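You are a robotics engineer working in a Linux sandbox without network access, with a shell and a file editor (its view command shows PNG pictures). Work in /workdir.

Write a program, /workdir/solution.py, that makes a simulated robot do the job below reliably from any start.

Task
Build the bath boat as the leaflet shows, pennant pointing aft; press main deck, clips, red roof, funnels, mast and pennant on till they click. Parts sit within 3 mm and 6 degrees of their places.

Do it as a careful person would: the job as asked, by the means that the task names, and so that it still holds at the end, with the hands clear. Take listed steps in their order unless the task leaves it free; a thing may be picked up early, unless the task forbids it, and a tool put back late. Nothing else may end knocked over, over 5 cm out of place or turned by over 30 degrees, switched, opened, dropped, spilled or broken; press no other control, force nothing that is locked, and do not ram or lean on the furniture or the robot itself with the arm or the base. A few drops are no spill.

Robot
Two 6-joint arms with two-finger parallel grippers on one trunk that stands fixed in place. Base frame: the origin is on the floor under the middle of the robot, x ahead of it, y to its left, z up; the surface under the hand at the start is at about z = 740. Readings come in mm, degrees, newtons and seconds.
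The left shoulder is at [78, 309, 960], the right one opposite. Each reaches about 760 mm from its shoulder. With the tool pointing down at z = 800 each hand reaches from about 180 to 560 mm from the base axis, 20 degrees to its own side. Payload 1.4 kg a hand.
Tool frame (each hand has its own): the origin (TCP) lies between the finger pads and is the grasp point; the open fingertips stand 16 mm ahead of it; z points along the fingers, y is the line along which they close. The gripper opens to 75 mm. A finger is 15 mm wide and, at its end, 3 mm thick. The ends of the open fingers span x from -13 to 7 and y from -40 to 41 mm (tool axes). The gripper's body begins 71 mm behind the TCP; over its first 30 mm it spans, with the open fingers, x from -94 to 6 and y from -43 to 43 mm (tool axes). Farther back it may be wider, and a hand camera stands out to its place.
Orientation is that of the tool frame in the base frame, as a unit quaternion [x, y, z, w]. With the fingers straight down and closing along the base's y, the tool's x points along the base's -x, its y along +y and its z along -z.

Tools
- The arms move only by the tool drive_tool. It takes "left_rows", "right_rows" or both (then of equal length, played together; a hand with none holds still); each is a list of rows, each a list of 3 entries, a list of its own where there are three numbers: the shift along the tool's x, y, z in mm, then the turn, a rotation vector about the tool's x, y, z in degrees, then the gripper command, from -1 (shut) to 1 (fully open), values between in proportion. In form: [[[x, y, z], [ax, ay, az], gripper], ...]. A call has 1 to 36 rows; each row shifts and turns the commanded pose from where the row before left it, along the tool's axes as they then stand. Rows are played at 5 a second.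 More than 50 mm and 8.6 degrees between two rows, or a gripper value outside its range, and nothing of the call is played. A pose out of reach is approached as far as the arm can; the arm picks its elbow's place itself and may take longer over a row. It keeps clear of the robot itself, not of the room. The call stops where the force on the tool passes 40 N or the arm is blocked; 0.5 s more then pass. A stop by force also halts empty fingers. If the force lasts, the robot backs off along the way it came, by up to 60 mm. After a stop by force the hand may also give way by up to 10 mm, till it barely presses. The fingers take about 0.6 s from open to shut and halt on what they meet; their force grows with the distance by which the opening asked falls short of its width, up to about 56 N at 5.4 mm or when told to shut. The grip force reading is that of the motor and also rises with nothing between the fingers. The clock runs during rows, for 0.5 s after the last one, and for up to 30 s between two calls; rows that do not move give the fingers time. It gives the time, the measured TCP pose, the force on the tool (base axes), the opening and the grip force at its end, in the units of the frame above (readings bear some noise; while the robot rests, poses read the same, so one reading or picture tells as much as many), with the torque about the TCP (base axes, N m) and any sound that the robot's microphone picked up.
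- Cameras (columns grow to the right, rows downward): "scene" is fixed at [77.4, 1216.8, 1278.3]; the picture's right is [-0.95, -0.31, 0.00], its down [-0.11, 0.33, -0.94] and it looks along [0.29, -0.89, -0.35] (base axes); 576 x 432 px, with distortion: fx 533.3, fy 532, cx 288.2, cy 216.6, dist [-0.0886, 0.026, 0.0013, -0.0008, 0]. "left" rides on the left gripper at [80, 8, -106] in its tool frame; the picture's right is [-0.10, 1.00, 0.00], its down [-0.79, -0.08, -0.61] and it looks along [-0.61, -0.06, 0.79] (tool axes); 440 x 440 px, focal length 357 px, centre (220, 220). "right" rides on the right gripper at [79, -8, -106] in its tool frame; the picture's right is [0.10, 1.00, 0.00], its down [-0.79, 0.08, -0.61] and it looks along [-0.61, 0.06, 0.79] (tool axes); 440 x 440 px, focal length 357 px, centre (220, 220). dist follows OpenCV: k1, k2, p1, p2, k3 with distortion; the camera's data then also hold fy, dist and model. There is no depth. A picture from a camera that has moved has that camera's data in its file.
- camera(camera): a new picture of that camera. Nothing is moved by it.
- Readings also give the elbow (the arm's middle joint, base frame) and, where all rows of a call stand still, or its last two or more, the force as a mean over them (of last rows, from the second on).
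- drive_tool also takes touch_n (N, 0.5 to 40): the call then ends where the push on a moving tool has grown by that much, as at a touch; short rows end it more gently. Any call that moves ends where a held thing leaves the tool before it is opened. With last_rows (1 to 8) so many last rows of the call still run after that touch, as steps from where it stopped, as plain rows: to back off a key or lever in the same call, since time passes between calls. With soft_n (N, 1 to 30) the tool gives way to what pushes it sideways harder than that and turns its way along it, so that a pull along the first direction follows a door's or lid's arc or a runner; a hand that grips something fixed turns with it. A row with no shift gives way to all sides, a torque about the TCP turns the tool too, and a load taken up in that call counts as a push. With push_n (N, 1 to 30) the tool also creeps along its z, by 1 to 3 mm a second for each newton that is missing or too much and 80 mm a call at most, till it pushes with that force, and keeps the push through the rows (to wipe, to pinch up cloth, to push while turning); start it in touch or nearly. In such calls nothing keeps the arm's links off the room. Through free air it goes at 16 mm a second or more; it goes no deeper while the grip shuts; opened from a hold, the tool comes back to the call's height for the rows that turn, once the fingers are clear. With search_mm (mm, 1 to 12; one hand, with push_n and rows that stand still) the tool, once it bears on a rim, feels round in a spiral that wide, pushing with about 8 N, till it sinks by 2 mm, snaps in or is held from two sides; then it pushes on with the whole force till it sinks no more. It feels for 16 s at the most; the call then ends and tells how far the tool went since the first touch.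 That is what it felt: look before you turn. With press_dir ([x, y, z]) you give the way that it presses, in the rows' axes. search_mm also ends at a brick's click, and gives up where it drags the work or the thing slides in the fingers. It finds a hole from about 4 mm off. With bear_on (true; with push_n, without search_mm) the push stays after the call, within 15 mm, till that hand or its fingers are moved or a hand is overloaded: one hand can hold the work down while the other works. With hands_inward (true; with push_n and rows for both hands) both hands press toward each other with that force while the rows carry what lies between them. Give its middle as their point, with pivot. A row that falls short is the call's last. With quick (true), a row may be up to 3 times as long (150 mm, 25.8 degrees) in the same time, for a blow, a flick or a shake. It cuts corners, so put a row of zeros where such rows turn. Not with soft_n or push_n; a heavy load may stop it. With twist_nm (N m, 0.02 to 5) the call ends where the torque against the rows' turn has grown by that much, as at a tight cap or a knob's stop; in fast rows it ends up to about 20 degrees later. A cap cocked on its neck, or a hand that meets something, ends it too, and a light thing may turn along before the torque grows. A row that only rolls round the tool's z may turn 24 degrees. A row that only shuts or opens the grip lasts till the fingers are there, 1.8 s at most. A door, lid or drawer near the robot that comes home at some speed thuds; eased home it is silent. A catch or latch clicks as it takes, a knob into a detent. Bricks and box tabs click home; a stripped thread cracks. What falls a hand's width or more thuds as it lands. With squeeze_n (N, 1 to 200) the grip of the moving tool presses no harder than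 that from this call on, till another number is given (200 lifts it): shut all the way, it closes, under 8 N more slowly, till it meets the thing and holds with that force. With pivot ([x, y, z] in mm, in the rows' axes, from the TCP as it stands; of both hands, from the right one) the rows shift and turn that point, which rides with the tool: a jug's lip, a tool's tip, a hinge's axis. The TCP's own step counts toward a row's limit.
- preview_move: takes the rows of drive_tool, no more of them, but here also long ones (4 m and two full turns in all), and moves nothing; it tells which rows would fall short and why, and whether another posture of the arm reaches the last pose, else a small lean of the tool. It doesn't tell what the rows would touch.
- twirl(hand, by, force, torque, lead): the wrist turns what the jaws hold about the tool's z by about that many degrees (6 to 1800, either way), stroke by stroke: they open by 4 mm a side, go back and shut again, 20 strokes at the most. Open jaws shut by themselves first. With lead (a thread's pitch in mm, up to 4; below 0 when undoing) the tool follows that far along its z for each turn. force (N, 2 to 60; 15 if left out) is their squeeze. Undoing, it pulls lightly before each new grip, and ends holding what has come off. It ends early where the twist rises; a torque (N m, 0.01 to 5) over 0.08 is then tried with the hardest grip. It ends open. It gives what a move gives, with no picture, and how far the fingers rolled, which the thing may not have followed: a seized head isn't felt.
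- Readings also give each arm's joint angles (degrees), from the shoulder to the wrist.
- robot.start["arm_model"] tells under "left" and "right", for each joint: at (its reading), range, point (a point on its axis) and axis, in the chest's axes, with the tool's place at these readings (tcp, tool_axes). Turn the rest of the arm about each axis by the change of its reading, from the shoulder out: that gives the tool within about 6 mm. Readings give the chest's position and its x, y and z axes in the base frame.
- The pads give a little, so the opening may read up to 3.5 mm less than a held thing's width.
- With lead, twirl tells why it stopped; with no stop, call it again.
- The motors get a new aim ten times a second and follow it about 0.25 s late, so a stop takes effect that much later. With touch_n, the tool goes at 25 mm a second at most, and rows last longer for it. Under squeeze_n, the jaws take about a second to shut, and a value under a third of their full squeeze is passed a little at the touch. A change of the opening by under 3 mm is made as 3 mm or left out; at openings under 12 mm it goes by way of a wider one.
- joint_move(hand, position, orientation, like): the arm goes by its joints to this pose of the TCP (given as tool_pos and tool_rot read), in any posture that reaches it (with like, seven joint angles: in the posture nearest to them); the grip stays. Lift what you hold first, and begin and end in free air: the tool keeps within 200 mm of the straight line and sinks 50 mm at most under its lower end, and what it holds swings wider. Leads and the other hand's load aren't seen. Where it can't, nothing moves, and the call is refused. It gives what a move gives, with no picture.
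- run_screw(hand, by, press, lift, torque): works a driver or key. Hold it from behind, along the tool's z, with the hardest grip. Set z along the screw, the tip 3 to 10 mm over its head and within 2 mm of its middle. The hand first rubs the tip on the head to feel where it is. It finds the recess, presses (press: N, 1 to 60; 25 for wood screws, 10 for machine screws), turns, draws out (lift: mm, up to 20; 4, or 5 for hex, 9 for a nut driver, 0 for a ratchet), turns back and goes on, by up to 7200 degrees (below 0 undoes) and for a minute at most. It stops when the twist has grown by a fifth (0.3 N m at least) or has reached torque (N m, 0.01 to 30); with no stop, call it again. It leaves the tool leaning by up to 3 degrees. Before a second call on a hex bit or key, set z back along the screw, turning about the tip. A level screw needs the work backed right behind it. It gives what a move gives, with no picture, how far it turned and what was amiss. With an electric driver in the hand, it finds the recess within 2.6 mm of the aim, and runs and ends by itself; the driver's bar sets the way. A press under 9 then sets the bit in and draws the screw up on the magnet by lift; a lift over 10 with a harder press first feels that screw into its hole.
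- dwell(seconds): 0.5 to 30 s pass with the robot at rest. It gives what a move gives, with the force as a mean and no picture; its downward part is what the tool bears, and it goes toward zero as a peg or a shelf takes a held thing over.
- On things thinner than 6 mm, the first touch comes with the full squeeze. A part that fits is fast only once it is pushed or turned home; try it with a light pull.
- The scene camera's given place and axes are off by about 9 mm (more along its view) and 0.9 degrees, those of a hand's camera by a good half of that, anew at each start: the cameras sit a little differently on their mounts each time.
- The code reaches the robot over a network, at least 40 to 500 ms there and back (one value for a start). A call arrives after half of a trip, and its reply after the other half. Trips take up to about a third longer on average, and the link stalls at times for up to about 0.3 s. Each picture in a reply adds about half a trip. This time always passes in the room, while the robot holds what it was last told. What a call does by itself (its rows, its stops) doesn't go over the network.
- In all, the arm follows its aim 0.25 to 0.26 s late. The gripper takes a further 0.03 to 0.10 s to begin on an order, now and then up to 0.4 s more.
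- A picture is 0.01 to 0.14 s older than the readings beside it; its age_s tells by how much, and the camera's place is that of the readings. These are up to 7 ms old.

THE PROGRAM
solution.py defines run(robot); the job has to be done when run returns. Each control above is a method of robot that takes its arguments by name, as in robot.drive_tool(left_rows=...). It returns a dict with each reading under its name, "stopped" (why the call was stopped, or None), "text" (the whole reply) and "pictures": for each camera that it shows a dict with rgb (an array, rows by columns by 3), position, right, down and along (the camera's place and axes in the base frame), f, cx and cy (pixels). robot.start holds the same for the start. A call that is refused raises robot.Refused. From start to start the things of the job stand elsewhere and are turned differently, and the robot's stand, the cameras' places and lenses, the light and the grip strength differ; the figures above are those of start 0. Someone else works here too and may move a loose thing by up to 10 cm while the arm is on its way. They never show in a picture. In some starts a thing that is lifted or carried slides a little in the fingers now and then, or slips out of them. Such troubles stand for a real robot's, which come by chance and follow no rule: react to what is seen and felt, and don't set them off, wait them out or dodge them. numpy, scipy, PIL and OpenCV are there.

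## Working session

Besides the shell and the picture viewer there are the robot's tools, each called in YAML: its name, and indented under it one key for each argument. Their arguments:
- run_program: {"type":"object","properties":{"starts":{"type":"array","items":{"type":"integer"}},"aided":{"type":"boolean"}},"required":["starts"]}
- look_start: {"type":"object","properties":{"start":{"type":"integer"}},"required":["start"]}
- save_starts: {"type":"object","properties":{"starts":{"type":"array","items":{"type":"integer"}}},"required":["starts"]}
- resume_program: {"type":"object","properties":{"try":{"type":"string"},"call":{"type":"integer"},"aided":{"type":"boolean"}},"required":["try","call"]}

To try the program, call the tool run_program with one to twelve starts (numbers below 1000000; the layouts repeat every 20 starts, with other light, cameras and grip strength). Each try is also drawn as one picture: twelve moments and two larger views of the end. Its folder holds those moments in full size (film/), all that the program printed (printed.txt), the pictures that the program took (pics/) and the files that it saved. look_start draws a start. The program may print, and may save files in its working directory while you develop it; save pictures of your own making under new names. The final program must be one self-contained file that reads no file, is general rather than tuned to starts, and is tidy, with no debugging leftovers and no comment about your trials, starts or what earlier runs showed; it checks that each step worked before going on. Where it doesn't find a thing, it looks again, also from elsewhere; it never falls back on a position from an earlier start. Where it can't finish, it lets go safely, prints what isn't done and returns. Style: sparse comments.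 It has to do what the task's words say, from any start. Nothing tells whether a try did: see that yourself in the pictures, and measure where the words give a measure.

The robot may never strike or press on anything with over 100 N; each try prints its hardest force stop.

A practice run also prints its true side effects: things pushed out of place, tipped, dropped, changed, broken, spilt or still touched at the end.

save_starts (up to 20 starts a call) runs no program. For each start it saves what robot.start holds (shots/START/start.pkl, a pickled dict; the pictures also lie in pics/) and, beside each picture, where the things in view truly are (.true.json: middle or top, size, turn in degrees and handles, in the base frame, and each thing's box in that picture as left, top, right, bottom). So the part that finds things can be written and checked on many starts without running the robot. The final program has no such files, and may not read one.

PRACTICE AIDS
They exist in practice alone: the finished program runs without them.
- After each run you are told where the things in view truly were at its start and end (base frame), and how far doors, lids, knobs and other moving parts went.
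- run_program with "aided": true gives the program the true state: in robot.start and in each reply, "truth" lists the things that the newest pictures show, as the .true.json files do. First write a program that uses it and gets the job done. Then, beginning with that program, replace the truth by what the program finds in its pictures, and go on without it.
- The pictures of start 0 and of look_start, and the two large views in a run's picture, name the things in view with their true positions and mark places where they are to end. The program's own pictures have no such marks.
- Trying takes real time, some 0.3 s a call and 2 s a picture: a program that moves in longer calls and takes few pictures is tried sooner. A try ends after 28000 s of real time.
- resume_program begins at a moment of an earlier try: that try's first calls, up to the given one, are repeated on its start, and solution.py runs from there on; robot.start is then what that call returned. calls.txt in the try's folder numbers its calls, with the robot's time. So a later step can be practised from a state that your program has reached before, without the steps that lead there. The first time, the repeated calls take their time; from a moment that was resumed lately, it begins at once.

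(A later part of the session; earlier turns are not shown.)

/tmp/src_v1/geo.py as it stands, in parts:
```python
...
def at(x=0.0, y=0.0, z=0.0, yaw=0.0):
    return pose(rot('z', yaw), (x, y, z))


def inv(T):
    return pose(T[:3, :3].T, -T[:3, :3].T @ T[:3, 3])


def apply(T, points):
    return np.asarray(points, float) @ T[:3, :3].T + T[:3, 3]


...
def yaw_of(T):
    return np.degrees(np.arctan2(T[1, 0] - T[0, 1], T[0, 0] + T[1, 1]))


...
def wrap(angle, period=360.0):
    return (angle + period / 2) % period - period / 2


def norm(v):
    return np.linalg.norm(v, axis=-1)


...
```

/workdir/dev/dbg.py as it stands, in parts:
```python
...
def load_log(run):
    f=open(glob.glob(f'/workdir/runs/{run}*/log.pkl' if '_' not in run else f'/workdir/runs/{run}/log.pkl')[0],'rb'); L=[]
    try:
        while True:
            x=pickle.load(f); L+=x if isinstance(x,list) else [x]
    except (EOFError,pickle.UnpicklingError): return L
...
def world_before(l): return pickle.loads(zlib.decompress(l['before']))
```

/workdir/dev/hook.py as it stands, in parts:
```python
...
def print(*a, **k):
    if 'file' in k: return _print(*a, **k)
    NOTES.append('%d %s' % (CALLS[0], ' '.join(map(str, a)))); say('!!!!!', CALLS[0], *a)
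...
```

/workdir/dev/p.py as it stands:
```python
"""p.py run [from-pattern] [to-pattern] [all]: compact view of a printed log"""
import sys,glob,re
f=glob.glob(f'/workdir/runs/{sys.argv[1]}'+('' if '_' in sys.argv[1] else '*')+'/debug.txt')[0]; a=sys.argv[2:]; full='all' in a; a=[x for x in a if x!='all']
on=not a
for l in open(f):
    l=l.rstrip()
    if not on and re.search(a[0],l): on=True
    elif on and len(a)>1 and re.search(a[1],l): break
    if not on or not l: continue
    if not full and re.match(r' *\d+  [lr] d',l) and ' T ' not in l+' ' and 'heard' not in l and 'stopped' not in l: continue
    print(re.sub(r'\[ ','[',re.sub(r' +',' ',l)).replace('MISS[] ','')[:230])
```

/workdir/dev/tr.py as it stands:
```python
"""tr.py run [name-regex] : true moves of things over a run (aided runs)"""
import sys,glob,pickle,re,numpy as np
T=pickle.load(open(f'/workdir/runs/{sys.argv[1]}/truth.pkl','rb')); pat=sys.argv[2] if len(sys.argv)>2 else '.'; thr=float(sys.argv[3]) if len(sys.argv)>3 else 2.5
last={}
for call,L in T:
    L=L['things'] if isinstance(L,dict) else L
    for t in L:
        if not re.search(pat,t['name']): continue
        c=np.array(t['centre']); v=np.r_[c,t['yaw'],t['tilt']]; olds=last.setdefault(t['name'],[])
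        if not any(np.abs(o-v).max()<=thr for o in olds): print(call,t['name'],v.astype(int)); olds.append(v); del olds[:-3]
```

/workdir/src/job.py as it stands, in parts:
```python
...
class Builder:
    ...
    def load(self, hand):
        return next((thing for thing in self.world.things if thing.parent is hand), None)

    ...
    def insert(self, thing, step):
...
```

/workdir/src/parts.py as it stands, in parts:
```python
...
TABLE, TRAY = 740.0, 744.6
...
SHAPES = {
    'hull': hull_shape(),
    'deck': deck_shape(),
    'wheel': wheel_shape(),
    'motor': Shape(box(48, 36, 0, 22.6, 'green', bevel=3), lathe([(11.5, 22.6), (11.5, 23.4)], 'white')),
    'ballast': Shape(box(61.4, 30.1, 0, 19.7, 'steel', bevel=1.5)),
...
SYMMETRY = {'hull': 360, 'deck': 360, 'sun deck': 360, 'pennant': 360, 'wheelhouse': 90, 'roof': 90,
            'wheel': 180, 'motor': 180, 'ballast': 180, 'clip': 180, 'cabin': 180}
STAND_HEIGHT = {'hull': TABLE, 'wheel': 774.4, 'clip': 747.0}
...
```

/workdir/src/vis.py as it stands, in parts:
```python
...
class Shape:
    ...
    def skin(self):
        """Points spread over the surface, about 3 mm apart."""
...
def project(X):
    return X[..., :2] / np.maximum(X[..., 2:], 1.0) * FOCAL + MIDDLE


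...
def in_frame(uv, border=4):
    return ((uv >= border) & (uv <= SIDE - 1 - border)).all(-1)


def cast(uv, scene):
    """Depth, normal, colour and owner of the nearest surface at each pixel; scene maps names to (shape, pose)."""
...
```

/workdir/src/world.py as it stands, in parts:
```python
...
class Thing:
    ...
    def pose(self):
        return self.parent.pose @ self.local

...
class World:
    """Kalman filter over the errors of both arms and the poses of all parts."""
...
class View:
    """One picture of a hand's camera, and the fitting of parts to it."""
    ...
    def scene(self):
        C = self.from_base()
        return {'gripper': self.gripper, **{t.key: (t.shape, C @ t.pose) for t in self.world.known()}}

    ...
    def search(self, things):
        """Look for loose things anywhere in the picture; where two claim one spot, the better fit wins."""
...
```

View /tmp/m.png

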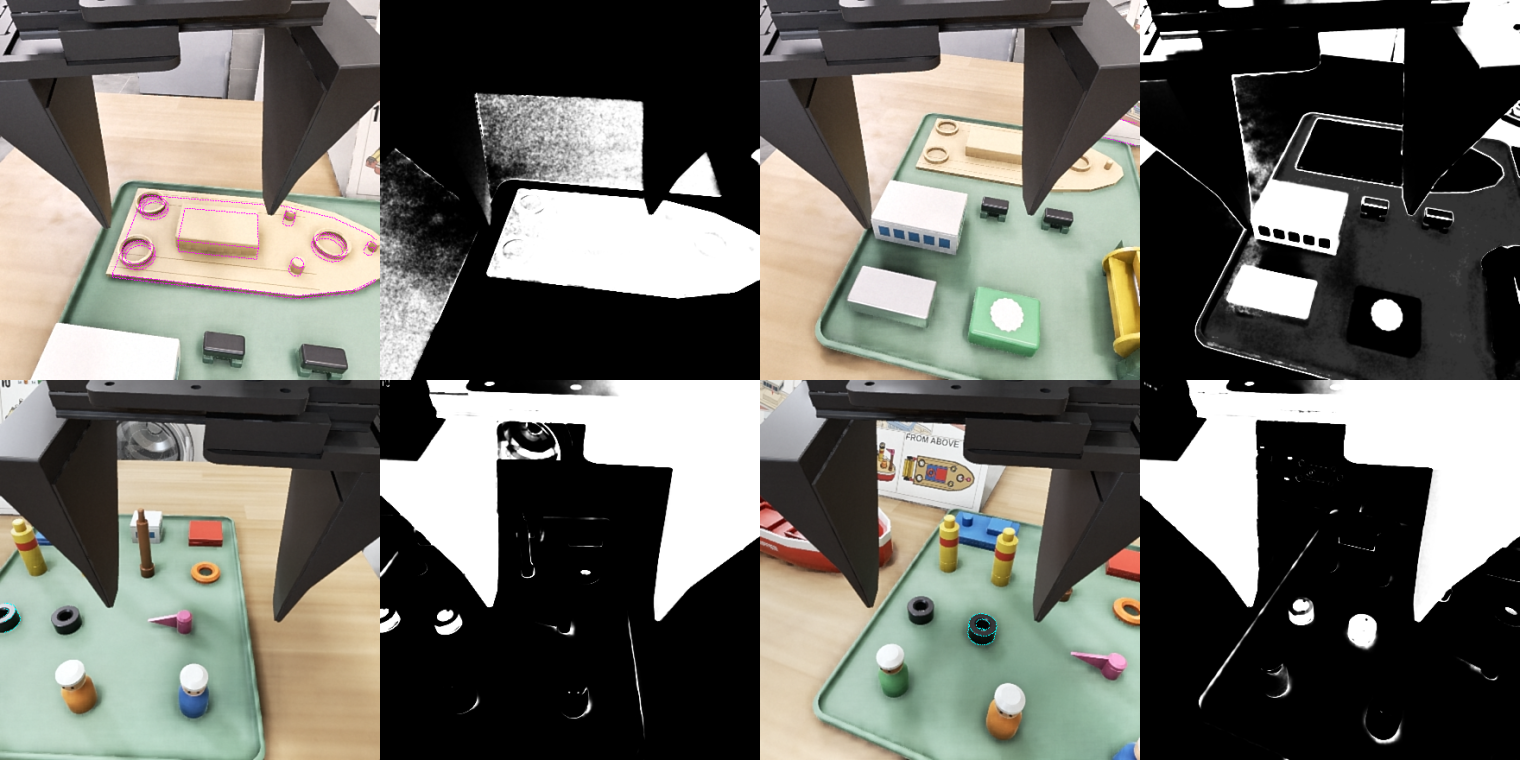

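run_program:
  starts: [24,25,26,27,28,29,30,31,32,33,34,35]
  aided: true

```text
start 24: the program ran to its end; ended at 65 s after 34 calls; force stops 0; side effects: none; picture: runs/015_start24/film.png
truly, at the start (base frame, mm): boat hull middle [525.0, 50.0, 762.0], turned -91.0 degrees; ballast weight middle [423.0, 450.0, 755.0], turned -90.0 degrees; clockwork motor middle [423.0, 365.0, 757.0], turned -90.0 degrees; paddle wheel middle [450.0, 272.0, 775.0], turned -90.0 degrees; saloon cabin middle [500.0, 450.0, 760.0], turned -90.0 degrees; sun deck middle [645.0, -170.0, 757.0], turned -90.0 degrees; wheelhouse middle [645.0, -265.0, 758.0], turned -90.0 degrees; life ring middle [570.0, -340.0, 749.0], turned -90.0 degrees; funnel crown middle [495.0, -150.0, 752.0], turned -90.0 degrees; funnel crown middle [495.0, -210.0, 752.0], turned -90.0 degrees; blue sailor middle [423.0, -330.0, 767.0], turned -90.0 degrees; green sailor middle [423.0, -160.0, 767.0], turned -90.0 degrees; orange sailor middle [423.0, -245.0, 767.0], turned -90.0 degrees; boat deck middle [627.0, 363.0, 755.0], turned -90.0 degrees; axle clip middle [530.0, 385.0, 756.0], turned -90.0 degrees; axle clip middle [530.0, 325.0, 756.0], turned -90.0 degrees
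truly, at the end (base frame, mm): boat hull middle [525.0, 50.0, 762.0], turned -91.0 degrees; ballast weight middle [423.0, 450.0, 755.0], turned -90.0 degrees; clockwork motor middle [423.0, 365.0, 757.0], turned -90.0 degrees; paddle wheel middle [450.0, 272.0, 775.0], turned -90.0 degrees; saloon cabin middle [500.0, 450.0, 760.0], turned -90.0 degrees; sun deck middle [645.0, -170.0, 757.0], turned -90.0 degrees; wheelhouse middle [645.0, -265.0, 758.0], turned -90.0 degrees; life ring middle [570.0, -340.0, 749.0], turned -90.0 degrees; funnel crown middle [495.0, -150.0, 752.0], turned -90.0 degrees; funnel crown middle [495.0, -210.0, 752.0], turned -90.0 degrees; blue sailor middle [423.0, -330.0, 767.0], turned -90.0 degrees; green sailor middle [423.0, -160.0, 767.0], turned -90.0 degrees; orange sailor middle [423.0, -245.0, 767.0], turned -90.0 degrees; boat deck middle [627.0, 363.0, 755.0], turned -90.0 degrees; axle clip middle [530.0, 385.0, 756.0], turned -90.0 degrees; axle clip middle [530.0, 325.0, 756.0], turned -90.0 degrees

named 1 calls 34 looks 15 real 19:42:38 83 cpu 20

start 25: the program ran to its end; ended at 57 s after 34 calls; force stops 0; side effects: none; picture: runs/015_start25/film.png
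truly, at the start (base frame, mm): boat hull middle [515.0, 51.0, 762.0], turned -92.0 degrees; ballast weight middle [423.0, 450.0, 755.0], turned -90.0 degrees; clockwork motor middle [423.0, 365.0, 757.0], turned -90.0 degrees; paddle wheel middle [450.0, 272.0, 775.0], turned -90.0 degrees; saloon cabin middle [500.0, 450.0, 760.0], turned -90.0 degrees; sun deck middle [645.0, -170.0, 757.0], turned -90.0 degrees; wheelhouse middle [645.0, -265.0, 758.0], turned -90.0 degrees; life ring middle [570.0, -340.0, 749.0], turned -90.0 degrees; funnel crown middle [495.0, -150.0, 752.0], turned -90.0 degrees; funnel crown middle [495.0, -210.0, 752.0], turned -90.0 degrees; blue sailor middle [423.0, -330.0, 767.0], turned -90.0 degrees; green sailor middle [423.0, -160.0, 767.0], turned -90.0 degrees; orange sailor middle [423.0, -245.0, 767.0], turned -90.0 degrees; boat deck middle [627.0, 363.0, 755.0], turned -90.0 degrees; axle clip middle [530.0, 385.0, 756.0], turned -90.0 degrees; axle clip middle [530.0, 325.0, 756.0], turned -90.0 degrees
truly, at the end (base frame, mm): boat hull middle [515.0, 51.0, 762.0], turned -92.0 degrees; ballast weight middle [423.0, 450.0, 755.0], turned -90.0 degrees; clockwork motor middle [423.0, 365.0, 757.0], turned -90.0 degrees; paddle wheel middle [450.0, 272.0, 775.0], turned -90.0 degrees; saloon cabin middle [500.0, 450.0, 760.0], turned -90.0 degrees; sun deck middle [645.0, -170.0, 757.0], turned -90.0 degrees; wheelhouse middle [645.0, -265.0, 758.0], turned -90.0 degrees; life ring middle [570.0, -340.0, 749.0], turned -90.0 degrees; funnel crown middle [495.0, -150.0, 752.0], turned -90.0 degrees; funnel crown middle [495.0, -210.0, 752.0], turned -90.0 degrees; blue sailor middle [423.0, -330.0, 767.0], turned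 -90.0 degrees; green sailor middle [423.0, -160.0, 767.0], turned -90.0 degrees; orange sailor middle [423.0, -245.0, 767.0], turned -90.0 degrees; boat deck middle [627.0, 363.0, 755.0], turned -90.0 degrees; axle clip middle [530.0, 325.0, 756.0], turned -90.0 degrees; wheelhouse roof middle [645.0, -340.0, 751.0], turned -90.0 degrees

named 1 calls 34 looks 15 real 19:42:09 69 cpu 14

start 26: the program ran to its end; ended at 52 s after 34 calls; force stops 0; side effects: none; picture: runs/015_start26/film.png
truly, at the start (base frame, mm): boat hull middle [512.0, 48.0, 762.0], turned -91.0 degrees; ballast weight middle [428.0, 446.0, 755.0], turned -89.0 degrees; clockwork motor middle [429.0, 361.0, 757.0], turned -89.0 degrees; paddle wheel middle [457.0, 269.0, 775.0], turned -89.0 degrees; saloon cabin middle [505.0, 447.0, 760.0], turned -89.0 degrees; sun deck middle [658.0, -171.0, 757.0], turned -89.0 degrees; wheelhouse middle [659.0, -266.0, 758.0], turned -89.0 degrees; life ring middle [585.0, -342.0, 749.0], turned -89.0 degrees; funnel crown middle [508.0, -153.0, 752.0], turned -89.0 degrees; funnel crown middle [509.0, -213.0, 752.0], turned -89.0 degrees; blue sailor middle [438.0, -334.0, 767.0], turned -89.0 degrees; green sailor middle [436.0, -164.0, 767.0], turned -89.0 degrees; orange sailor middle [437.0, -249.0, 767.0], turned -89.0 degrees; boat deck middle [633.0, 362.0, 755.0], turned -89.0 degrees; axle clip middle [536.0, 382.0, 756.0], turned -89.0 degrees; axle clip middle [537.0, 322.0, 756.0], turned -89.0 degrees
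truly, at the end (base frame, mm): boat hull middle [512.0, 48.0, 762.0], turned -91.0 degrees; ballast weight middle [428.0, 446.0, 755.0], turned -89.0 degrees; clockwork motor middle [429.0, 361.0, 757.0], turned -89.0 degrees; paddle wheel middle [457.0, 269.0, 775.0], turned -89.0 degrees; saloon cabin middle [505.0, 447.0, 760.0], turned -89.0 degrees; sun deck middle [658.0, -171.0, 757.0], turned -89.0 degrees; wheelhouse middle [659.0, -266.0, 758.0], turned -89.0 degrees; life ring middle [585.0, -342.0, 749.0], turned -89.0 degrees; funnel crown middle [508.0, -153.0, 752.0], turned -89.0 degrees; funnel crown middle [509.0, -213.0, 752.0], turned -89.0 degrees; blue sailor middle [438.0, -334.0, 767.0], turned -89.0 degrees; green sailor middle [436.0, -164.0, 767.0], turned -89.0 degrees; orange sailor middle [437.0, -249.0, 767.0], turned -89.0 degrees; boat deck middle [633.0, 362.0, 755.0], turned -89.0 degrees; axle clip middle [536.0, 382.0, 756.0], turned -89.0 degrees; axle clip middle [537.0, 322.0, 756.0], turned -89.0 degrees

named 1 calls 34 looks 15 real 19:42:33 69 cpu 15

start 27: the program ran to its end; ended at 57 s after 34 calls; force stops 0; side effects: none; picture: runs/015_start27/film.png
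truly, at the start (base frame, mm): boat hull middle [527.0, 59.0, 762.0], turned -89.0 degrees; ballast weight middle [429.0, 446.0, 755.0], turned -91.0 degrees; clockwork motor middle [427.0, 361.0, 757.0], turned -91.0 degrees; paddle wheel middle [453.0, 268.0, 775.0], turned -91.0 degrees; saloon cabin middle [506.0, 444.0, 760.0], turned -91.0 degrees; sun deck middle [641.0, -178.0, 757.0], turned -91.0 degrees; wheelhouse middle [639.0, -273.0, 758.0], turned -91.0 degrees; life ring middle [563.0, -347.0, 749.0], turned -91.0 degrees; funnel crown middle [491.0, -156.0, 752.0], turned -91.0 degrees; funnel crown middle [490.0, -216.0, 752.0], turned -91.0 degrees; blue sailor middle [416.0, -335.0, 767.0], turned -91.0 degrees; green sailor middle [419.0, -164.0, 767.0], turned -91.0 degrees; orange sailor middle [418.0, -250.0, 767.0], turned -91.0 degrees; boat deck middle [632.0, 356.0, 755.0], turned -91.0 degrees; axle clip middle [535.0, 379.0, 756.0], turned -91.0 degrees; axle clip middle [534.0, 319.0, 756.0], turned -91.0 degrees
truly, at the end (base frame, mm): boat hull middle [527.0, 59.0, 762.0], turned -89.0 degrees; ballast weight middle [429.0, 446.0, 755.0], turned -91.0 degrees; clockwork motor middle [427.0, 361.0, 757.0], turned -91.0 degrees; paddle wheel middle [453.0, 268.0, 775.0], turned -91.0 degrees; saloon cabin middle [506.0, 444.0, 760.0], turned -91.0 degrees; wheelhouse middle [639.0, -273.0, 758.0], turned -91.0 degrees; life ring middle [563.0, -347.0, 749.0], turned -91.0 degrees; funnel crown middle [491.0, -156.0, 752.0], turned -91.0 degrees; funnel crown middle [490.0, -216.0, 752.0], turned -91.0 degrees; blue sailor middle [416.0, -335.0, 767.0], turned -91.0 degrees; green sailor middle [419.0, -164.0, 767.0], turned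 -91.0 degrees; orange sailor middle [418.0, -250.0, 767.0], turned -91.0 degrees; boat deck middle [632.0, 356.0, 755.0], turned -91.0 degrees; axle clip middle [535.0, 379.0, 756.0], turned -91.0 degrees; axle clip middle [534.0, 319.0, 756.0], turned -91.0 degrees; wheelhouse roof middle [638.0, -348.0, 751.0], turned -91.0 degrees

named 1 calls 34 looks 15 real 19:42:38 73 cpu 15

start 28: the program ran to its end; ended at 51 s after 34 calls; force stops 0; side effects: none; picture: runs/015_start28/film.png
truly, at the start (base frame, mm): boat hull middle [532.0, 67.0, 762.0], turned -85.0 degrees; ballast weight middle [423.0, 450.0, 755.0], turned -90.0 degrees; clockwork motor middle [423.0, 365.0, 757.0], turned -90.0 degrees; paddle wheel middle [450.0, 272.0, 775.0], turned -90.0 degrees; saloon cabin middle [500.0, 450.0, 760.0], turned -90.0 degrees; sun deck middle [645.0, -170.0, 757.0], turned -90.0 degrees; wheelhouse middle [645.0, -265.0, 758.0], turned -90.0 degrees; life ring middle [570.0, -340.0, 749.0], turned -90.0 degrees; funnel crown middle [495.0, -150.0, 752.0], turned -90.0 degrees; funnel crown middle [495.0, -210.0, 752.0], turned -90.0 degrees; blue sailor middle [423.0, -330.0, 767.0], turned -90.0 degrees; green sailor middle [423.0, -160.0, 767.0], turned -90.0 degrees; orange sailor middle [423.0, -245.0, 767.0], turned -90.0 degrees; boat deck middle [627.0, 363.0, 755.0], turned -90.0 degrees; axle clip middle [530.0, 385.0, 756.0], turned -90.0 degrees; axle clip middle [530.0, 325.0, 756.0], turned -90.0 degrees
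truly, at the end (base frame, mm): boat hull middle [532.0, 67.0, 762.0], turned -85.0 degrees; ballast weight middle [423.0, 450.0, 755.0], turned -90.0 degrees; clockwork motor middle [423.0, 365.0, 757.0], turned -90.0 degrees; paddle wheel middle [450.0, 272.0, 775.0], turned -90.0 degrees; saloon cabin middle [500.0, 450.0, 760.0], turned -90.0 degrees; sun deck middle [645.0, -170.0, 757.0], turned -90.0 degrees; wheelhouse middle [645.0, -265.0, 758.0], turned -90.0 degrees; life ring middle [570.0, -340.0, 749.0], turned -90.0 degrees; funnel crown middle [495.0, -150.0, 752.0], turned -90.0 degrees; funnel crown middle [495.0, -210.0, 752.0], turned -90.0 degrees; blue sailor middle [423.0, -330.0, 767.0], turned -90.0 degrees; green sailor middle [423.0, -160.0, 767.0], turned -90.0 degrees; orange sailor middle [423.0, -245.0, 767.0], turned -90.0 degrees; boat deck middle [627.0, 363.0, 755.0], turned -90.0 degrees; axle clip middle [530.0, 385.0, 756.0], turned -90.0 degrees; wheelhouse roof middle [645.0, -340.0, 751.0], turned -90.0 degrees

named 1 calls 34 looks 15 real 19:42:37 68 cpu 15

start 29: the program ran to its end; ended at 47 s after 34 calls; force stops 0; side effects: none; picture: runs/015_start29/film.png
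truly, at the start (base frame, mm): boat hull middle [555.0, 66.0, 762.0], turned -87.0 degrees; ballast weight middle [423.0, 450.0, 755.0], turned -90.0 degrees; clockwork motor middle [423.0, 365.0, 757.0], turned -90.0 degrees; paddle wheel middle [450.0, 272.0, 775.0], turned -90.0 degrees; saloon cabin middle [500.0, 450.0, 760.0], turned -90.0 degrees; sun deck middle [645.0, -170.0, 757.0], turned -90.0 degrees; wheelhouse middle [645.0, -265.0, 758.0], turned -90.0 degrees; life ring middle [570.0, -340.0, 749.0], turned -90.0 degrees; funnel crown middle [495.0, -150.0, 752.0], turned -90.0 degrees; funnel crown middle [495.0, -210.0, 752.0], turned -90.0 degrees; blue sailor middle [423.0, -330.0, 767.0], turned -90.0 degrees; green sailor middle [423.0, -160.0, 767.0], turned -90.0 degrees; orange sailor middle [423.0, -245.0, 767.0], turned -90.0 degrees; boat deck middle [627.0, 363.0, 755.0], turned -90.0 degrees; axle clip middle [530.0, 385.0, 756.0], turned -90.0 degrees; axle clip middle [530.0, 325.0, 756.0], turned -90.0 degrees
truly, at the end (base frame, mm): boat hull middle [555.0, 66.0, 762.0], turned -87.0 degrees; ballast weight middle [423.0, 450.0, 755.0], turned -90.0 degrees; clockwork motor middle [423.0, 365.0, 757.0], turned -90.0 degrees; paddle wheel middle [450.0, 272.0, 775.0], turned -90.0 degrees; saloon cabin middle [500.0, 450.0, 760.0], turned -90.0 degrees; sun deck middle [645.0, -170.0, 757.0], turned -90.0 degrees; wheelhouse middle [645.0, -265.0, 758.0], turned -90.0 degrees; life ring middle [570.0, -340.0, 749.0], turned -90.0 degrees; funnel crown middle [495.0, -150.0, 752.0], turned -90.0 degrees; funnel crown middle [495.0, -210.0, 752.0], turned -90.0 degrees; blue sailor middle [423.0, -330.0, 767.0], turned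 -90.0 degrees; green sailor middle [423.0, -160.0, 767.0], turned -90.0 degrees; orange sailor middle [423.0, -245.0, 767.0], turned -90.0 degrees; boat deck middle [627.0, 363.0, 755.0], turned -90.0 degrees; axle clip middle [530.0, 385.0, 756.0], turned -90.0 degrees; axle clip middle [530.0, 325.0, 756.0], turned -90.0 degrees

named 1 calls 34 looks 15 real 19:41:39 55 cpu 11

start 30: the program ran to its end; ended at 62 s after 34 calls; force stops 0; side effects: none; picture: runs/015_start30/film.png
truly, at the start (base frame, mm): boat hull middle [547.0, 62.0, 762.0], turned -82.0 degrees; ballast weight middle [423.0, 450.0, 755.0], turned -90.0 degrees; clockwork motor middle [423.0, 365.0, 757.0], turned -90.0 degrees; paddle wheel middle [450.0, 272.0, 775.0], turned -90.0 degrees; saloon cabin middle [500.0, 450.0, 760.0], turned -90.0 degrees; sun deck middle [645.0, -170.0, 757.0], turned -90.0 degrees; wheelhouse middle [645.0, -265.0, 758.0], turned -90.0 degrees; life ring middle [570.0, -340.0, 749.0], turned -90.0 degrees; funnel crown middle [495.0, -150.0, 752.0], turned -90.0 degrees; funnel crown middle [495.0, -210.0, 752.0], turned -90.0 degrees; blue sailor middle [423.0, -330.0, 767.0], turned -90.0 degrees; green sailor middle [423.0, -160.0, 767.0], turned -90.0 degrees; orange sailor middle [423.0, -245.0, 767.0], turned -90.0 degrees; boat deck middle [627.0, 363.0, 755.0], turned -90.0 degrees; axle clip middle [530.0, 385.0, 756.0], turned -90.0 degrees; axle clip middle [530.0, 325.0, 756.0], turned -90.0 degrees
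truly, at the end (base frame, mm): boat hull middle [547.0, 62.0, 762.0], turned -82.0 degrees; ballast weight middle [423.0, 450.0, 755.0], turned -90.0 degrees; clockwork motor middle [423.0, 365.0, 757.0], turned -90.0 degrees; paddle wheel middle [450.0, 272.0, 775.0], turned -90.0 degrees; saloon cabin middle [500.0, 450.0, 760.0], turned -90.0 degrees; sun deck middle [645.0, -170.0, 757.0], turned -90.0 degrees; wheelhouse middle [645.0, -265.0, 758.0], turned -90.0 degrees; life ring middle [570.0, -340.0, 749.0], turned -90.0 degrees; funnel crown middle [495.0, -150.0, 752.0], turned -90.0 degrees; blue sailor middle [423.0, -330.0, 767.0], turned -90.0 degrees; green sailor middle [423.0, -160.0, 767.0], turned -90.0 degrees; orange sailor middle [423.0, -245.0, 767.0], turned -90.0 degrees; boat deck middle [627.0, 363.0, 755.0], turned -90.0 degrees; axle clip middle [530.0, 325.0, 756.0], turned -90.0 degrees; wheelhouse roof middle [645.0, -340.0, 751.0], turned -90.0 degrees; funnel middle [570.0, -150.0, 778.0], turned -90.0 degrees

named 1 calls 34 looks 15 real 19:42:08 77 cpu 14

start 31: the program ran to its end; ended at 61 s after 34 calls; force stops 0; side effects: none; picture: runs/015_start31/film.png
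truly, at the start (base frame, mm): boat hull middle [512.0, 54.0, 762.0], turned -98.0 degrees; ballast weight middle [407.0, 446.0, 755.0], turned -90.0 degrees; clockwork motor middle [407.0, 361.0, 757.0], turned -90.0 degrees; paddle wheel middle [435.0, 269.0, 775.0], turned -90.0 degrees; saloon cabin middle [484.0, 447.0, 760.0], turned -90.0 degrees; sun deck middle [632.0, -173.0, 757.0], turned -90.0 degrees; wheelhouse middle [632.0, -268.0, 758.0], turned -90.0 degrees; life ring middle [558.0, -343.0, 749.0], turned -90.0 degrees; funnel crown middle [482.0, -154.0, 752.0], turned -90.0 degrees; funnel crown middle [482.0, -214.0, 752.0], turned -90.0 degrees; blue sailor middle [410.0, -334.0, 767.0], turned -90.0 degrees; green sailor middle [410.0, -164.0, 767.0], turned -90.0 degrees; orange sailor middle [410.0, -249.0, 767.0], turned -90.0 degrees; boat deck middle [612.0, 361.0, 755.0], turned -90.0 degrees; axle clip middle [515.0, 322.0, 756.0], turned -90.0 degrees; wheelhouse roof middle [633.0, -343.0, 751.0], turned -90.0 degrees
truly, at the end (base frame, mm): boat hull middle [512.0, 54.0, 762.0], turned -98.0 degrees; ballast weight middle [407.0, 446.0, 755.0], turned -90.0 degrees; clockwork motor middle [407.0, 361.0, 757.0], turned -90.0 degrees; paddle wheel middle [435.0, 269.0, 775.0], turned -90.0 degrees; saloon cabin middle [484.0, 447.0, 760.0], turned -90.0 degrees; sun deck middle [632.0, -173.0, 757.0], turned -90.0 degrees; wheelhouse middle [632.0, -268.0, 758.0], turned -90.0 degrees; life ring middle [558.0, -343.0, 749.0], turned -90.0 degrees; funnel crown middle [482.0, -154.0, 752.0], turned -90.0 degrees; funnel crown middle [482.0, -214.0, 752.0], turned -90.0 degrees; blue sailor middle [410.0, -334.0, 767.0],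 turned -90.0 degrees; green sailor middle [410.0, -164.0, 767.0], turned -90.0 degrees; orange sailor middle [410.0, -249.0, 767.0], turned -90.0 degrees; boat deck middle [612.0, 361.0, 755.0], turned -90.0 degrees; axle clip middle [514.0, 382.0, 756.0], turned -90.0 degrees; axle clip middle [515.0, 322.0, 756.0], turned -90.0 degrees

named 1 calls 34 looks 15 real 19:42:08 79 cpu 15

start 32: the program ran to its end; ended at 49 s after 34 calls; force stops 0; side effects: none; picture: runs/015_start32/film.png
truly, at the start (base frame, mm): boat hull middle [555.0, 63.0, 762.0], turned -97.0 degrees; ballast weight middle [415.0, 449.0, 755.0], turned -89.0 degrees; clockwork motor middle [416.0, 364.0, 757.0], turned -89.0 degrees; paddle wheel middle [445.0, 272.0, 775.0], turned -89.0 degrees; saloon cabin middle [492.0, 450.0, 760.0], turned -89.0 degrees; sun deck middle [647.0, -167.0, 757.0], turned -89.0 degrees; wheelhouse middle [648.0, -262.0, 758.0], turned -89.0 degrees; life ring middle [575.0, -339.0, 749.0], turned -89.0 degrees; funnel crown middle [497.0, -150.0, 752.0], turned -89.0 degrees; funnel crown middle [498.0, -210.0, 752.0], turned -89.0 degrees; blue sailor middle [427.0, -331.0, 767.0], turned -89.0 degrees; green sailor middle [425.0, -161.0, 767.0], turned -89.0 degrees; orange sailor middle [426.0, -246.0, 767.0], turned -89.0 degrees; boat deck middle [620.0, 366.0, 755.0], turned -89.0 degrees; axle clip middle [523.0, 386.0, 756.0], turned -89.0 degrees; axle clip middle [524.0, 326.0, 756.0], turned -89.0 degrees
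truly, at the end (base frame, mm): boat hull middle [555.0, 63.0, 762.0], turned -97.0 degrees; ballast weight middle [415.0, 449.0, 755.0], turned -89.0 degrees; clockwork motor middle [416.0, 364.0, 757.0], turned -89.0 degrees; paddle wheel middle [445.0, 272.0, 775.0], turned -89.0 degrees; saloon cabin middle [492.0, 450.0, 760.0], turned -89.0 degrees; sun deck middle [647.0, -167.0, 757.0], turned -89.0 degrees; wheelhouse middle [648.0, -262.0, 758.0], turned -89.0 degrees; life ring middle [575.0, -339.0, 749.0], turned -89.0 degrees; funnel crown middle [497.0, -150.0, 752.0], turned -89.0 degrees; blue sailor middle [427.0, -331.0, 767.0], turned -89.0 degrees; green sailor middle [425.0, -161.0, 767.0], turned -89.0 degrees; orange sailor middle [426.0, -246.0, 767.0], turned -89.0 degrees; boat deck middle [620.0, 366.0, 755.0], turned -89.0 degrees; axle clip middle [524.0, 326.0, 756.0], turned -89.0 degrees; wheelhouse roof middle [650.0, -337.0, 751.0], turned -89.0 degrees; funnel middle [572.0, -149.0, 778.0], turned -89.0 degrees

named 1 calls 34 looks 15 real 19:42:08 70 cpu 13

start 33: the program ran to its end; ended at 51 s after 34 calls; force stops 0; side effects: none; picture: runs/015_start33/film.png
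truly, at the start (base frame, mm): boat hull middle [531.0, 55.0, 762.0], turned -91.0 degrees; ballast weight middle [416.0, 449.0, 755.0], turned -89.0 degrees; clockwork motor middle [418.0, 364.0, 757.0], turned -89.0 degrees; paddle wheel middle [448.0, 272.0, 775.0], turned -89.0 degrees; saloon cabin middle [493.0, 451.0, 760.0], turned -89.0 degrees; sun deck middle [654.0, -166.0, 757.0], turned -89.0 degrees; wheelhouse middle [656.0, -261.0, 758.0], turned -89.0 degrees; life ring middle [583.0, -337.0, 749.0], turned -89.0 degrees; funnel crown middle [503.0, -149.0, 752.0], turned -89.0 degrees; funnel crown middle [505.0, -209.0, 752.0], turned -89.0 degrees; green sailor middle [432.0, -161.0, 767.0], turned -89.0 degrees; orange sailor middle [434.0, -246.0, 767.0], turned -88.0 degrees; boat deck middle [623.0, 367.0, 755.0], turned -89.0 degrees; axle clip middle [525.0, 386.0, 756.0], turned -89.0 degrees; axle clip middle [527.0, 326.0, 756.0], turned -89.0 degrees; wheelhouse roof middle [658.0, -336.0, 751.0], turned -89.0 degrees
truly, at the end (base frame, mm): boat hull middle [531.0, 55.0, 762.0], turned -91.0 degrees; ballast weight middle [416.0, 449.0, 755.0], turned -89.0 degrees; clockwork motor middle [418.0, 364.0, 757.0], turned -89.0 degrees; paddle wheel middle [448.0, 272.0, 775.0], turned -89.0 degrees; saloon cabin middle [493.0, 451.0, 760.0], turned -89.0 degrees; sun deck middle [654.0, -166.0, 757.0], turned -89.0 degrees; wheelhouse middle [656.0, -261.0, 758.0], turned -89.0 degrees; life ring middle [583.0, -337.0, 749.0], turned -89.0 degrees; funnel crown middle [503.0, -149.0, 752.0], turned -89.0 degrees; blue sailor middle [436.0, -331.0, 767.0], turned -88.0 degrees; green sailor middle [432.0, -161.0, 767.0], turned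 -89.0 degrees; orange sailor middle [434.0, -246.0, 767.0], turned -88.0 degrees; boat deck middle [623.0, 367.0, 755.0], turned -89.0 degrees; axle clip middle [525.0, 386.0, 756.0], turned -89.0 degrees; axle clip middle [527.0, 326.0, 756.0], turned -89.0 degrees; wheelhouse roof middle [658.0, -336.0, 751.0], turned -89.0 degrees

named 1 calls 34 looks 15 real 19:41:39 61 cpu 11

start 34: the program ran to its end; ended at 46 s after 34 calls; force stops 0; side effects: none; picture: runs/015_start34/film.png
truly, at the start (base frame, mm): boat hull middle [517.0, 65.0, 762.0], turned -89.0 degrees; ballast weight middle [423.0, 450.0, 755.0], turned -90.0 degrees; clockwork motor middle [423.0, 365.0, 757.0], turned -90.0 degrees; paddle wheel middle [450.0, 272.0, 775.0], turned -90.0 degrees; saloon cabin middle [500.0, 450.0, 760.0], turned -90.0 degrees; sun deck middle [645.0, -170.0, 757.0], turned -90.0 degrees; wheelhouse middle [645.0, -265.0, 758.0], turned -90.0 degrees; life ring middle [570.0, -340.0, 749.0], turned -90.0 degrees; funnel crown middle [495.0, -150.0, 752.0], turned -90.0 degrees; funnel crown middle [495.0, -210.0, 752.0], turned -90.0 degrees; blue sailor middle [423.0, -330.0, 767.0], turned -90.0 degrees; green sailor middle [423.0, -160.0, 767.0], turned -90.0 degrees; orange sailor middle [423.0, -245.0, 767.0], turned -90.0 degrees; boat deck middle [627.0, 363.0, 755.0], turned -90.0 degrees; axle clip middle [530.0, 385.0, 756.0], turned -90.0 degrees; axle clip middle [530.0, 325.0, 756.0], turned -90.0 degrees
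truly, at the end (base frame, mm): boat hull middle [517.0, 65.0, 762.0], turned -89.0 degrees; ballast weight middle [423.0, 450.0, 755.0], turned -90.0 degrees; clockwork motor middle [423.0, 365.0, 757.0], turned -90.0 degrees; paddle wheel middle [450.0, 272.0, 775.0], turned -90.0 degrees; saloon cabin middle [500.0, 450.0, 760.0], turned -90.0 degrees; sun deck middle [645.0, -170.0, 757.0], turned -90.0 degrees; wheelhouse middle [645.0, -265.0, 758.0], turned -90.0 degrees; life ring middle [570.0, -340.0, 749.0], turned -90.0 degrees; funnel crown middle [495.0, -150.0, 752.0], turned -90.0 degrees; blue sailor middle [423.0, -330.0, 767.0], turned -90.0 degrees; green sailor middle [423.0, -160.0, 767.0], turned -90.0 degrees; orange sailor middle [423.0, -245.0, 767.0], turned -90.0 degrees; boat deck middle [627.0, 363.0, 755.0], turned -90.0 degrees; axle clip middle [530.0, 385.0, 756.0], turned -90.0 degrees; axle clip middle [530.0, 325.0, 756.0], turned -90.0 degrees; wheelhouse roof middle [645.0, -340.0, 751.0], turned -90.0 degrees

named 1 calls 34 looks 15 real 19:41:39 61 cpu 11

start 35: the program ran to its end; ended at 53 s after 34 calls; force stops 0; side effects: none; picture: runs/015_start35/film.png
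truly, at the start (base frame, mm): boat hull middle [526.0, 52.0, 762.0], turned -93.0 degrees; ballast weight middle [422.0, 447.0, 755.0], turned -90.0 degrees; clockwork motor middle [422.0, 362.0, 757.0], turned -90.0 degrees; paddle wheel middle [449.0, 269.0, 775.0], turned -90.0 degrees; saloon cabin middle [499.0, 447.0, 760.0], turned -90.0 degrees; sun deck middle [644.0, -173.0, 757.0], turned -90.0 degrees; wheelhouse middle [645.0, -268.0, 758.0], turned -90.0 degrees; life ring middle [570.0, -343.0, 749.0], turned -90.0 degrees; funnel crown middle [494.0, -153.0, 752.0], turned -90.0 degrees; funnel crown middle [494.0, -213.0, 752.0], turned -90.0 degrees; blue sailor middle [422.0, -334.0, 767.0], turned -90.0 degrees; green sailor middle [422.0, -164.0, 767.0], turned -90.0 degrees; orange sailor middle [422.0, -249.0, 767.0], turned -90.0 degrees; boat deck middle [626.0, 360.0, 755.0], turned -90.0 degrees; axle clip middle [529.0, 382.0, 756.0], turned -90.0 degrees; axle clip middle [529.0, 322.0, 756.0], turned -90.0 degrees
truly, at the end (base frame, mm): boat hull middle [526.0, 52.0, 762.0], turned -93.0 degrees; ballast weight middle [422.0, 447.0, 755.0], turned -90.0 degrees; clockwork motor middle [422.0, 362.0, 757.0], turned -90.0 degrees; paddle wheel middle [449.0, 269.0, 775.0], turned -90.0 degrees; saloon cabin middle [499.0, 447.0, 760.0], turned -90.0 degrees; sun deck middle [644.0, -173.0, 757.0], turned -90.0 degrees; wheelhouse middle [645.0, -268.0, 758.0], turned -90.0 degrees; life ring middle [570.0, -343.0, 749.0], turned -90.0 degrees; funnel crown middle [494.0, -153.0, 752.0], turned -90.0 degrees; funnel crown middle [494.0, -213.0, 752.0], turned -90.0 degrees; blue sailor middle [422.0, -334.0, 767.0], turned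 -90.0 degrees; green sailor middle [422.0, -164.0, 767.0], turned -90.0 degrees; orange sailor middle [422.0, -249.0, 767.0], turned -90.0 degrees; boat deck middle [626.0, 360.0, 755.0], turned -90.0 degrees; axle clip middle [529.0, 322.0, 756.0], turned -90.0 degrees; wheelhouse roof middle [645.0, -343.0, 751.0], turned -90.0 degrees

named 1 calls 34 looks 15 real 19:41:38 65 cpu 14
```

```bash
cd /workdir
cat > dev/t8.py <<'E'
"""t8.py runs... : single-view detection over the survey looks, against the known layout"""
import sys; sys.path.insert(0,'/workdir/src'); sys.path.insert(0,'/workdir/dev')
import collections,time,os
from dbg import *
opt=dict(a.split('=') for a in sys.argv[1:] if '=' in a); runs=sorted(os.path.basename(d) for a in sys.argv[1:] if '=' not in a for d in glob.glob(f'/workdir/runs/{a}*' if '_' not in a else f'/workdir/runs/{a}'))
NOM=[('motor',423,365),('ballast',423,450),('deck',627,363),('wheel',450,272),('clip',530,385),('clip',530,325),('cabin',500,450),('sun deck',645,-170),('life ring',570,-340),('wheelhouse',645,-265),('roof',645,-340),('orange sailor',423,-245),('green sailor',423,-160),('blue sailor',423,-330),('mast',570,-275),('funnel',570,-150),('funnel',570,-210),('pennant',495,-310),('crown',495,-150),('crown',495,-210)]
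def layout(run):
    T={}
    for call,L in pickle.load(open(f'/workdir/runs/{run}/truth.pkl','rb')):
        for t in (L['things'] if isinstance(L,dict) else L):
            if call<36: T.setdefault(t['name'],t)
    h=T['boat hull']; out=[('hull',at(*h['centre'][:2],TABLE,h['yaw']))]
    F={s:at(*T[n]['centre'][:2],0,T[n]['yaw']+90)@at(-x,-y) for s,n,x,y in ((1,'clockwork motor',423,365),(-1,'life ring',570,-340))}
    return out+[(k,F[np.sign(y)]@at(x,y,STAND_HEIGHT.get(k,TRAY),-90)) for k,x,y in NOM]
def one(run):
    truth=layout(run); res=[]; t0=time.process_time()
    for i,l in enumerate(load_log(run)[:15]):
        if 'C' not in l: continue
        B=world_before(l); W=World(); h=W.hands[l['side']]; b=B.hands[l['side']]
        h.read=h.pose=b.read; h.mount=b.mount; h.opening=b.opening; h.warmth=b.warmth
        v=View(W,h,cv2.imdecode(l['rgb'],1)); v.search(W.things)
        C=inv(l['C']); scene={'gripper':v.gripper,**{str(j):(SHAPES[k],C@T) for j,(k,T) in enumerate(truth)}}; used=set()
        for j,(k,T) in enumerate(truth):
            X=apply(C@T,SHAPES[k].skin[::len(SHAPES[k].skin)//60]); uv=project(X); share=(in_frame(uv)&(cast(uv,{a:b for a,b in scene.items() if a!=str(j)})[0]>X[:,2]-2)).mean()
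            hit=[t for t in v.seen if t.kind==k and norm((t.pose-T)[:2,3])<35 and abs(wrap(yaw_of(t.pose)-yaw_of(T),SYMMETRY.get(k,1)))<12]; used|=set(hit)
            if hit or share>(0.55 if SHAPES[k].radius>100 else 0.85): res.append((run,i,k,'ok' if hit else 'miss',v.seen[hit[0]].score if hit else 0))
        res+=[(run,i,t.kind,'false',v.seen[t].score,t.pose[:2,3].round()) for t in v.seen if t not in used]
    return res,time.process_time()-t0
if __name__=='__main__':
    from multiprocessing import Pool
    out=Pool(2).map(one,runs); R=[r for o,_ in out for r in o]; by=collections.defaultdict(list)
    for r in R: by[r[2]].append(r)
    for k,rs in sorted(by.items()):
        ok=[r[4] for r in rs if r[3]=='ok']; ms=[f"{r[0][-2:].strip('t')}:{r[1]}" for r in rs if r[3]=='miss']
        print('%-14s ok %3d (p5 %.2f p50 %.2f) miss %2d %s'%(k,len(ok),*np.percentile(ok or [0],[5,50]),len(ms),' '.join(ms[:12])), *['FALSE %s:%d %.2f %s'%(r[0][-2:],r[1],r[4],r[5]) for r in rs if r[3]=='false'][:5])
    print('miss',sum(r[3]=='miss' for r in R),'false',sum(r[3]=='false' for r in R),'ok',sum(r[3]=='ok' for r in R),'cpu/run %.0f'%np.mean([t for _,t in out]))
E
export OMP_NUM_THREADS=1 OPENBLAS_NUM_THREADS=1; time python3 dev/t8.py 014 015
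```

```text
ballast        ok  16 (p5 0.67 p50 0.74) miss  0  FALSE t3:8 0.62 [ 646. -259.] FALSE t3:13 0.61 [498. 436.] FALSE 24:6 0.62 [704. -92.] FALSE 24:8 0.50 [ 664. -268.] FALSE 25:13 0.50 [521. 435.]
blue sailor    ok  16 (p5 0.58 p50 0.69) miss  0 
cabin          ok  19 (p5 0.81 p50 0.92) miss  1 2:10 FALSE 24:14 0.59 [728. 192.] FALSE 27:14 0.73 [737. 182.] FALSE 29:13 0.42 [503. 439.]
clip           ok  58 (p5 0.68 p50 0.81) miss  7 3:13 25:13 26:10 27:10 30:13 31:13 34:13 FALSE t1:9 0.59 [ 492. -158.] FALSE t2:6 0.60 [ 491. -158.] FALSE 24:7 0.52 [ 637. -367.] FALSE 25:13 0.58 [534. 384.] FALSE 26:6 0.56 [ 498. -212.]
crown          ok  48 (p5 0.69 p50 0.89) miss  4 2:6 31:6 34:9 34:9 FALSE 25:13 0.58 [548. 325.] FALSE 26:10 0.57 [531. 379.] FALSE 29:13 0.60 [526. 327.] FALSE 29:13 0.56 [525. 390.] FALSE 30:13 0.51 [536. 320.]
deck           ok  54 (p5 0.57 p50 0.81) miss 10 2:10 2:11 2:12 2:13 25:10 25:12 25:13 27:13 30:10 32:13
funnel         ok  96 (p5 0.69 p50 0.86) miss  4 0:6 24:6 24:9 34:6
green sailor   ok  16 (p5 0.64 p50 0.73) miss  0 
hull           ok  28 (p5 0.56 p50 0.76) miss  2 2:14 25:14
life ring      ok  38 (p5 0.70 p50 0.84) miss  0 
mast           ok  53 (p5 0.61 p50 0.81) miss  2 0:8 3:7
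motor          ok  31 (p5 0.76 p50 0.83) miss  1 35:10
orange sailor  ok  30 (p5 0.58 p50 0.72) miss  2 31:9 34:6
pennant        ok  30 (p5 0.69 p50 0.89) miss  2 0:6 34:6 FALSE t0:6 0.64 [ 499. -316.] FALSE 34:6 0.60 [ 488. -329.]
roof           ok  39 (p5 0.83 p50 0.95) miss  2 0:6 24:6 FALSE 31:13 0.55 [566.  96.]
sun deck       ok  38 (p5 0.73 p50 0.88) miss  1 0:8
wheel          ok  16 (p5 0.55 p50 0.64) miss  0 
wheelhouse     ok  38 (p5 0.71 p50 0.87) miss  5 0:7 0:8 24:8 25:8 35:7 FALSE t0:13 0.56 [501. 444.] FALSE t1:13 0.55 [508. 444.] FALSE 27:10 0.51 [726. 247.] FALSE 30:13 0.62 [516. 427.] FALSE 31:10 0.62 [695. 247.]
miss 43 false 45 ok 664 cpu/run 23
real	3m6.214s
user	6m2.618s
sys	0m1.349s
```

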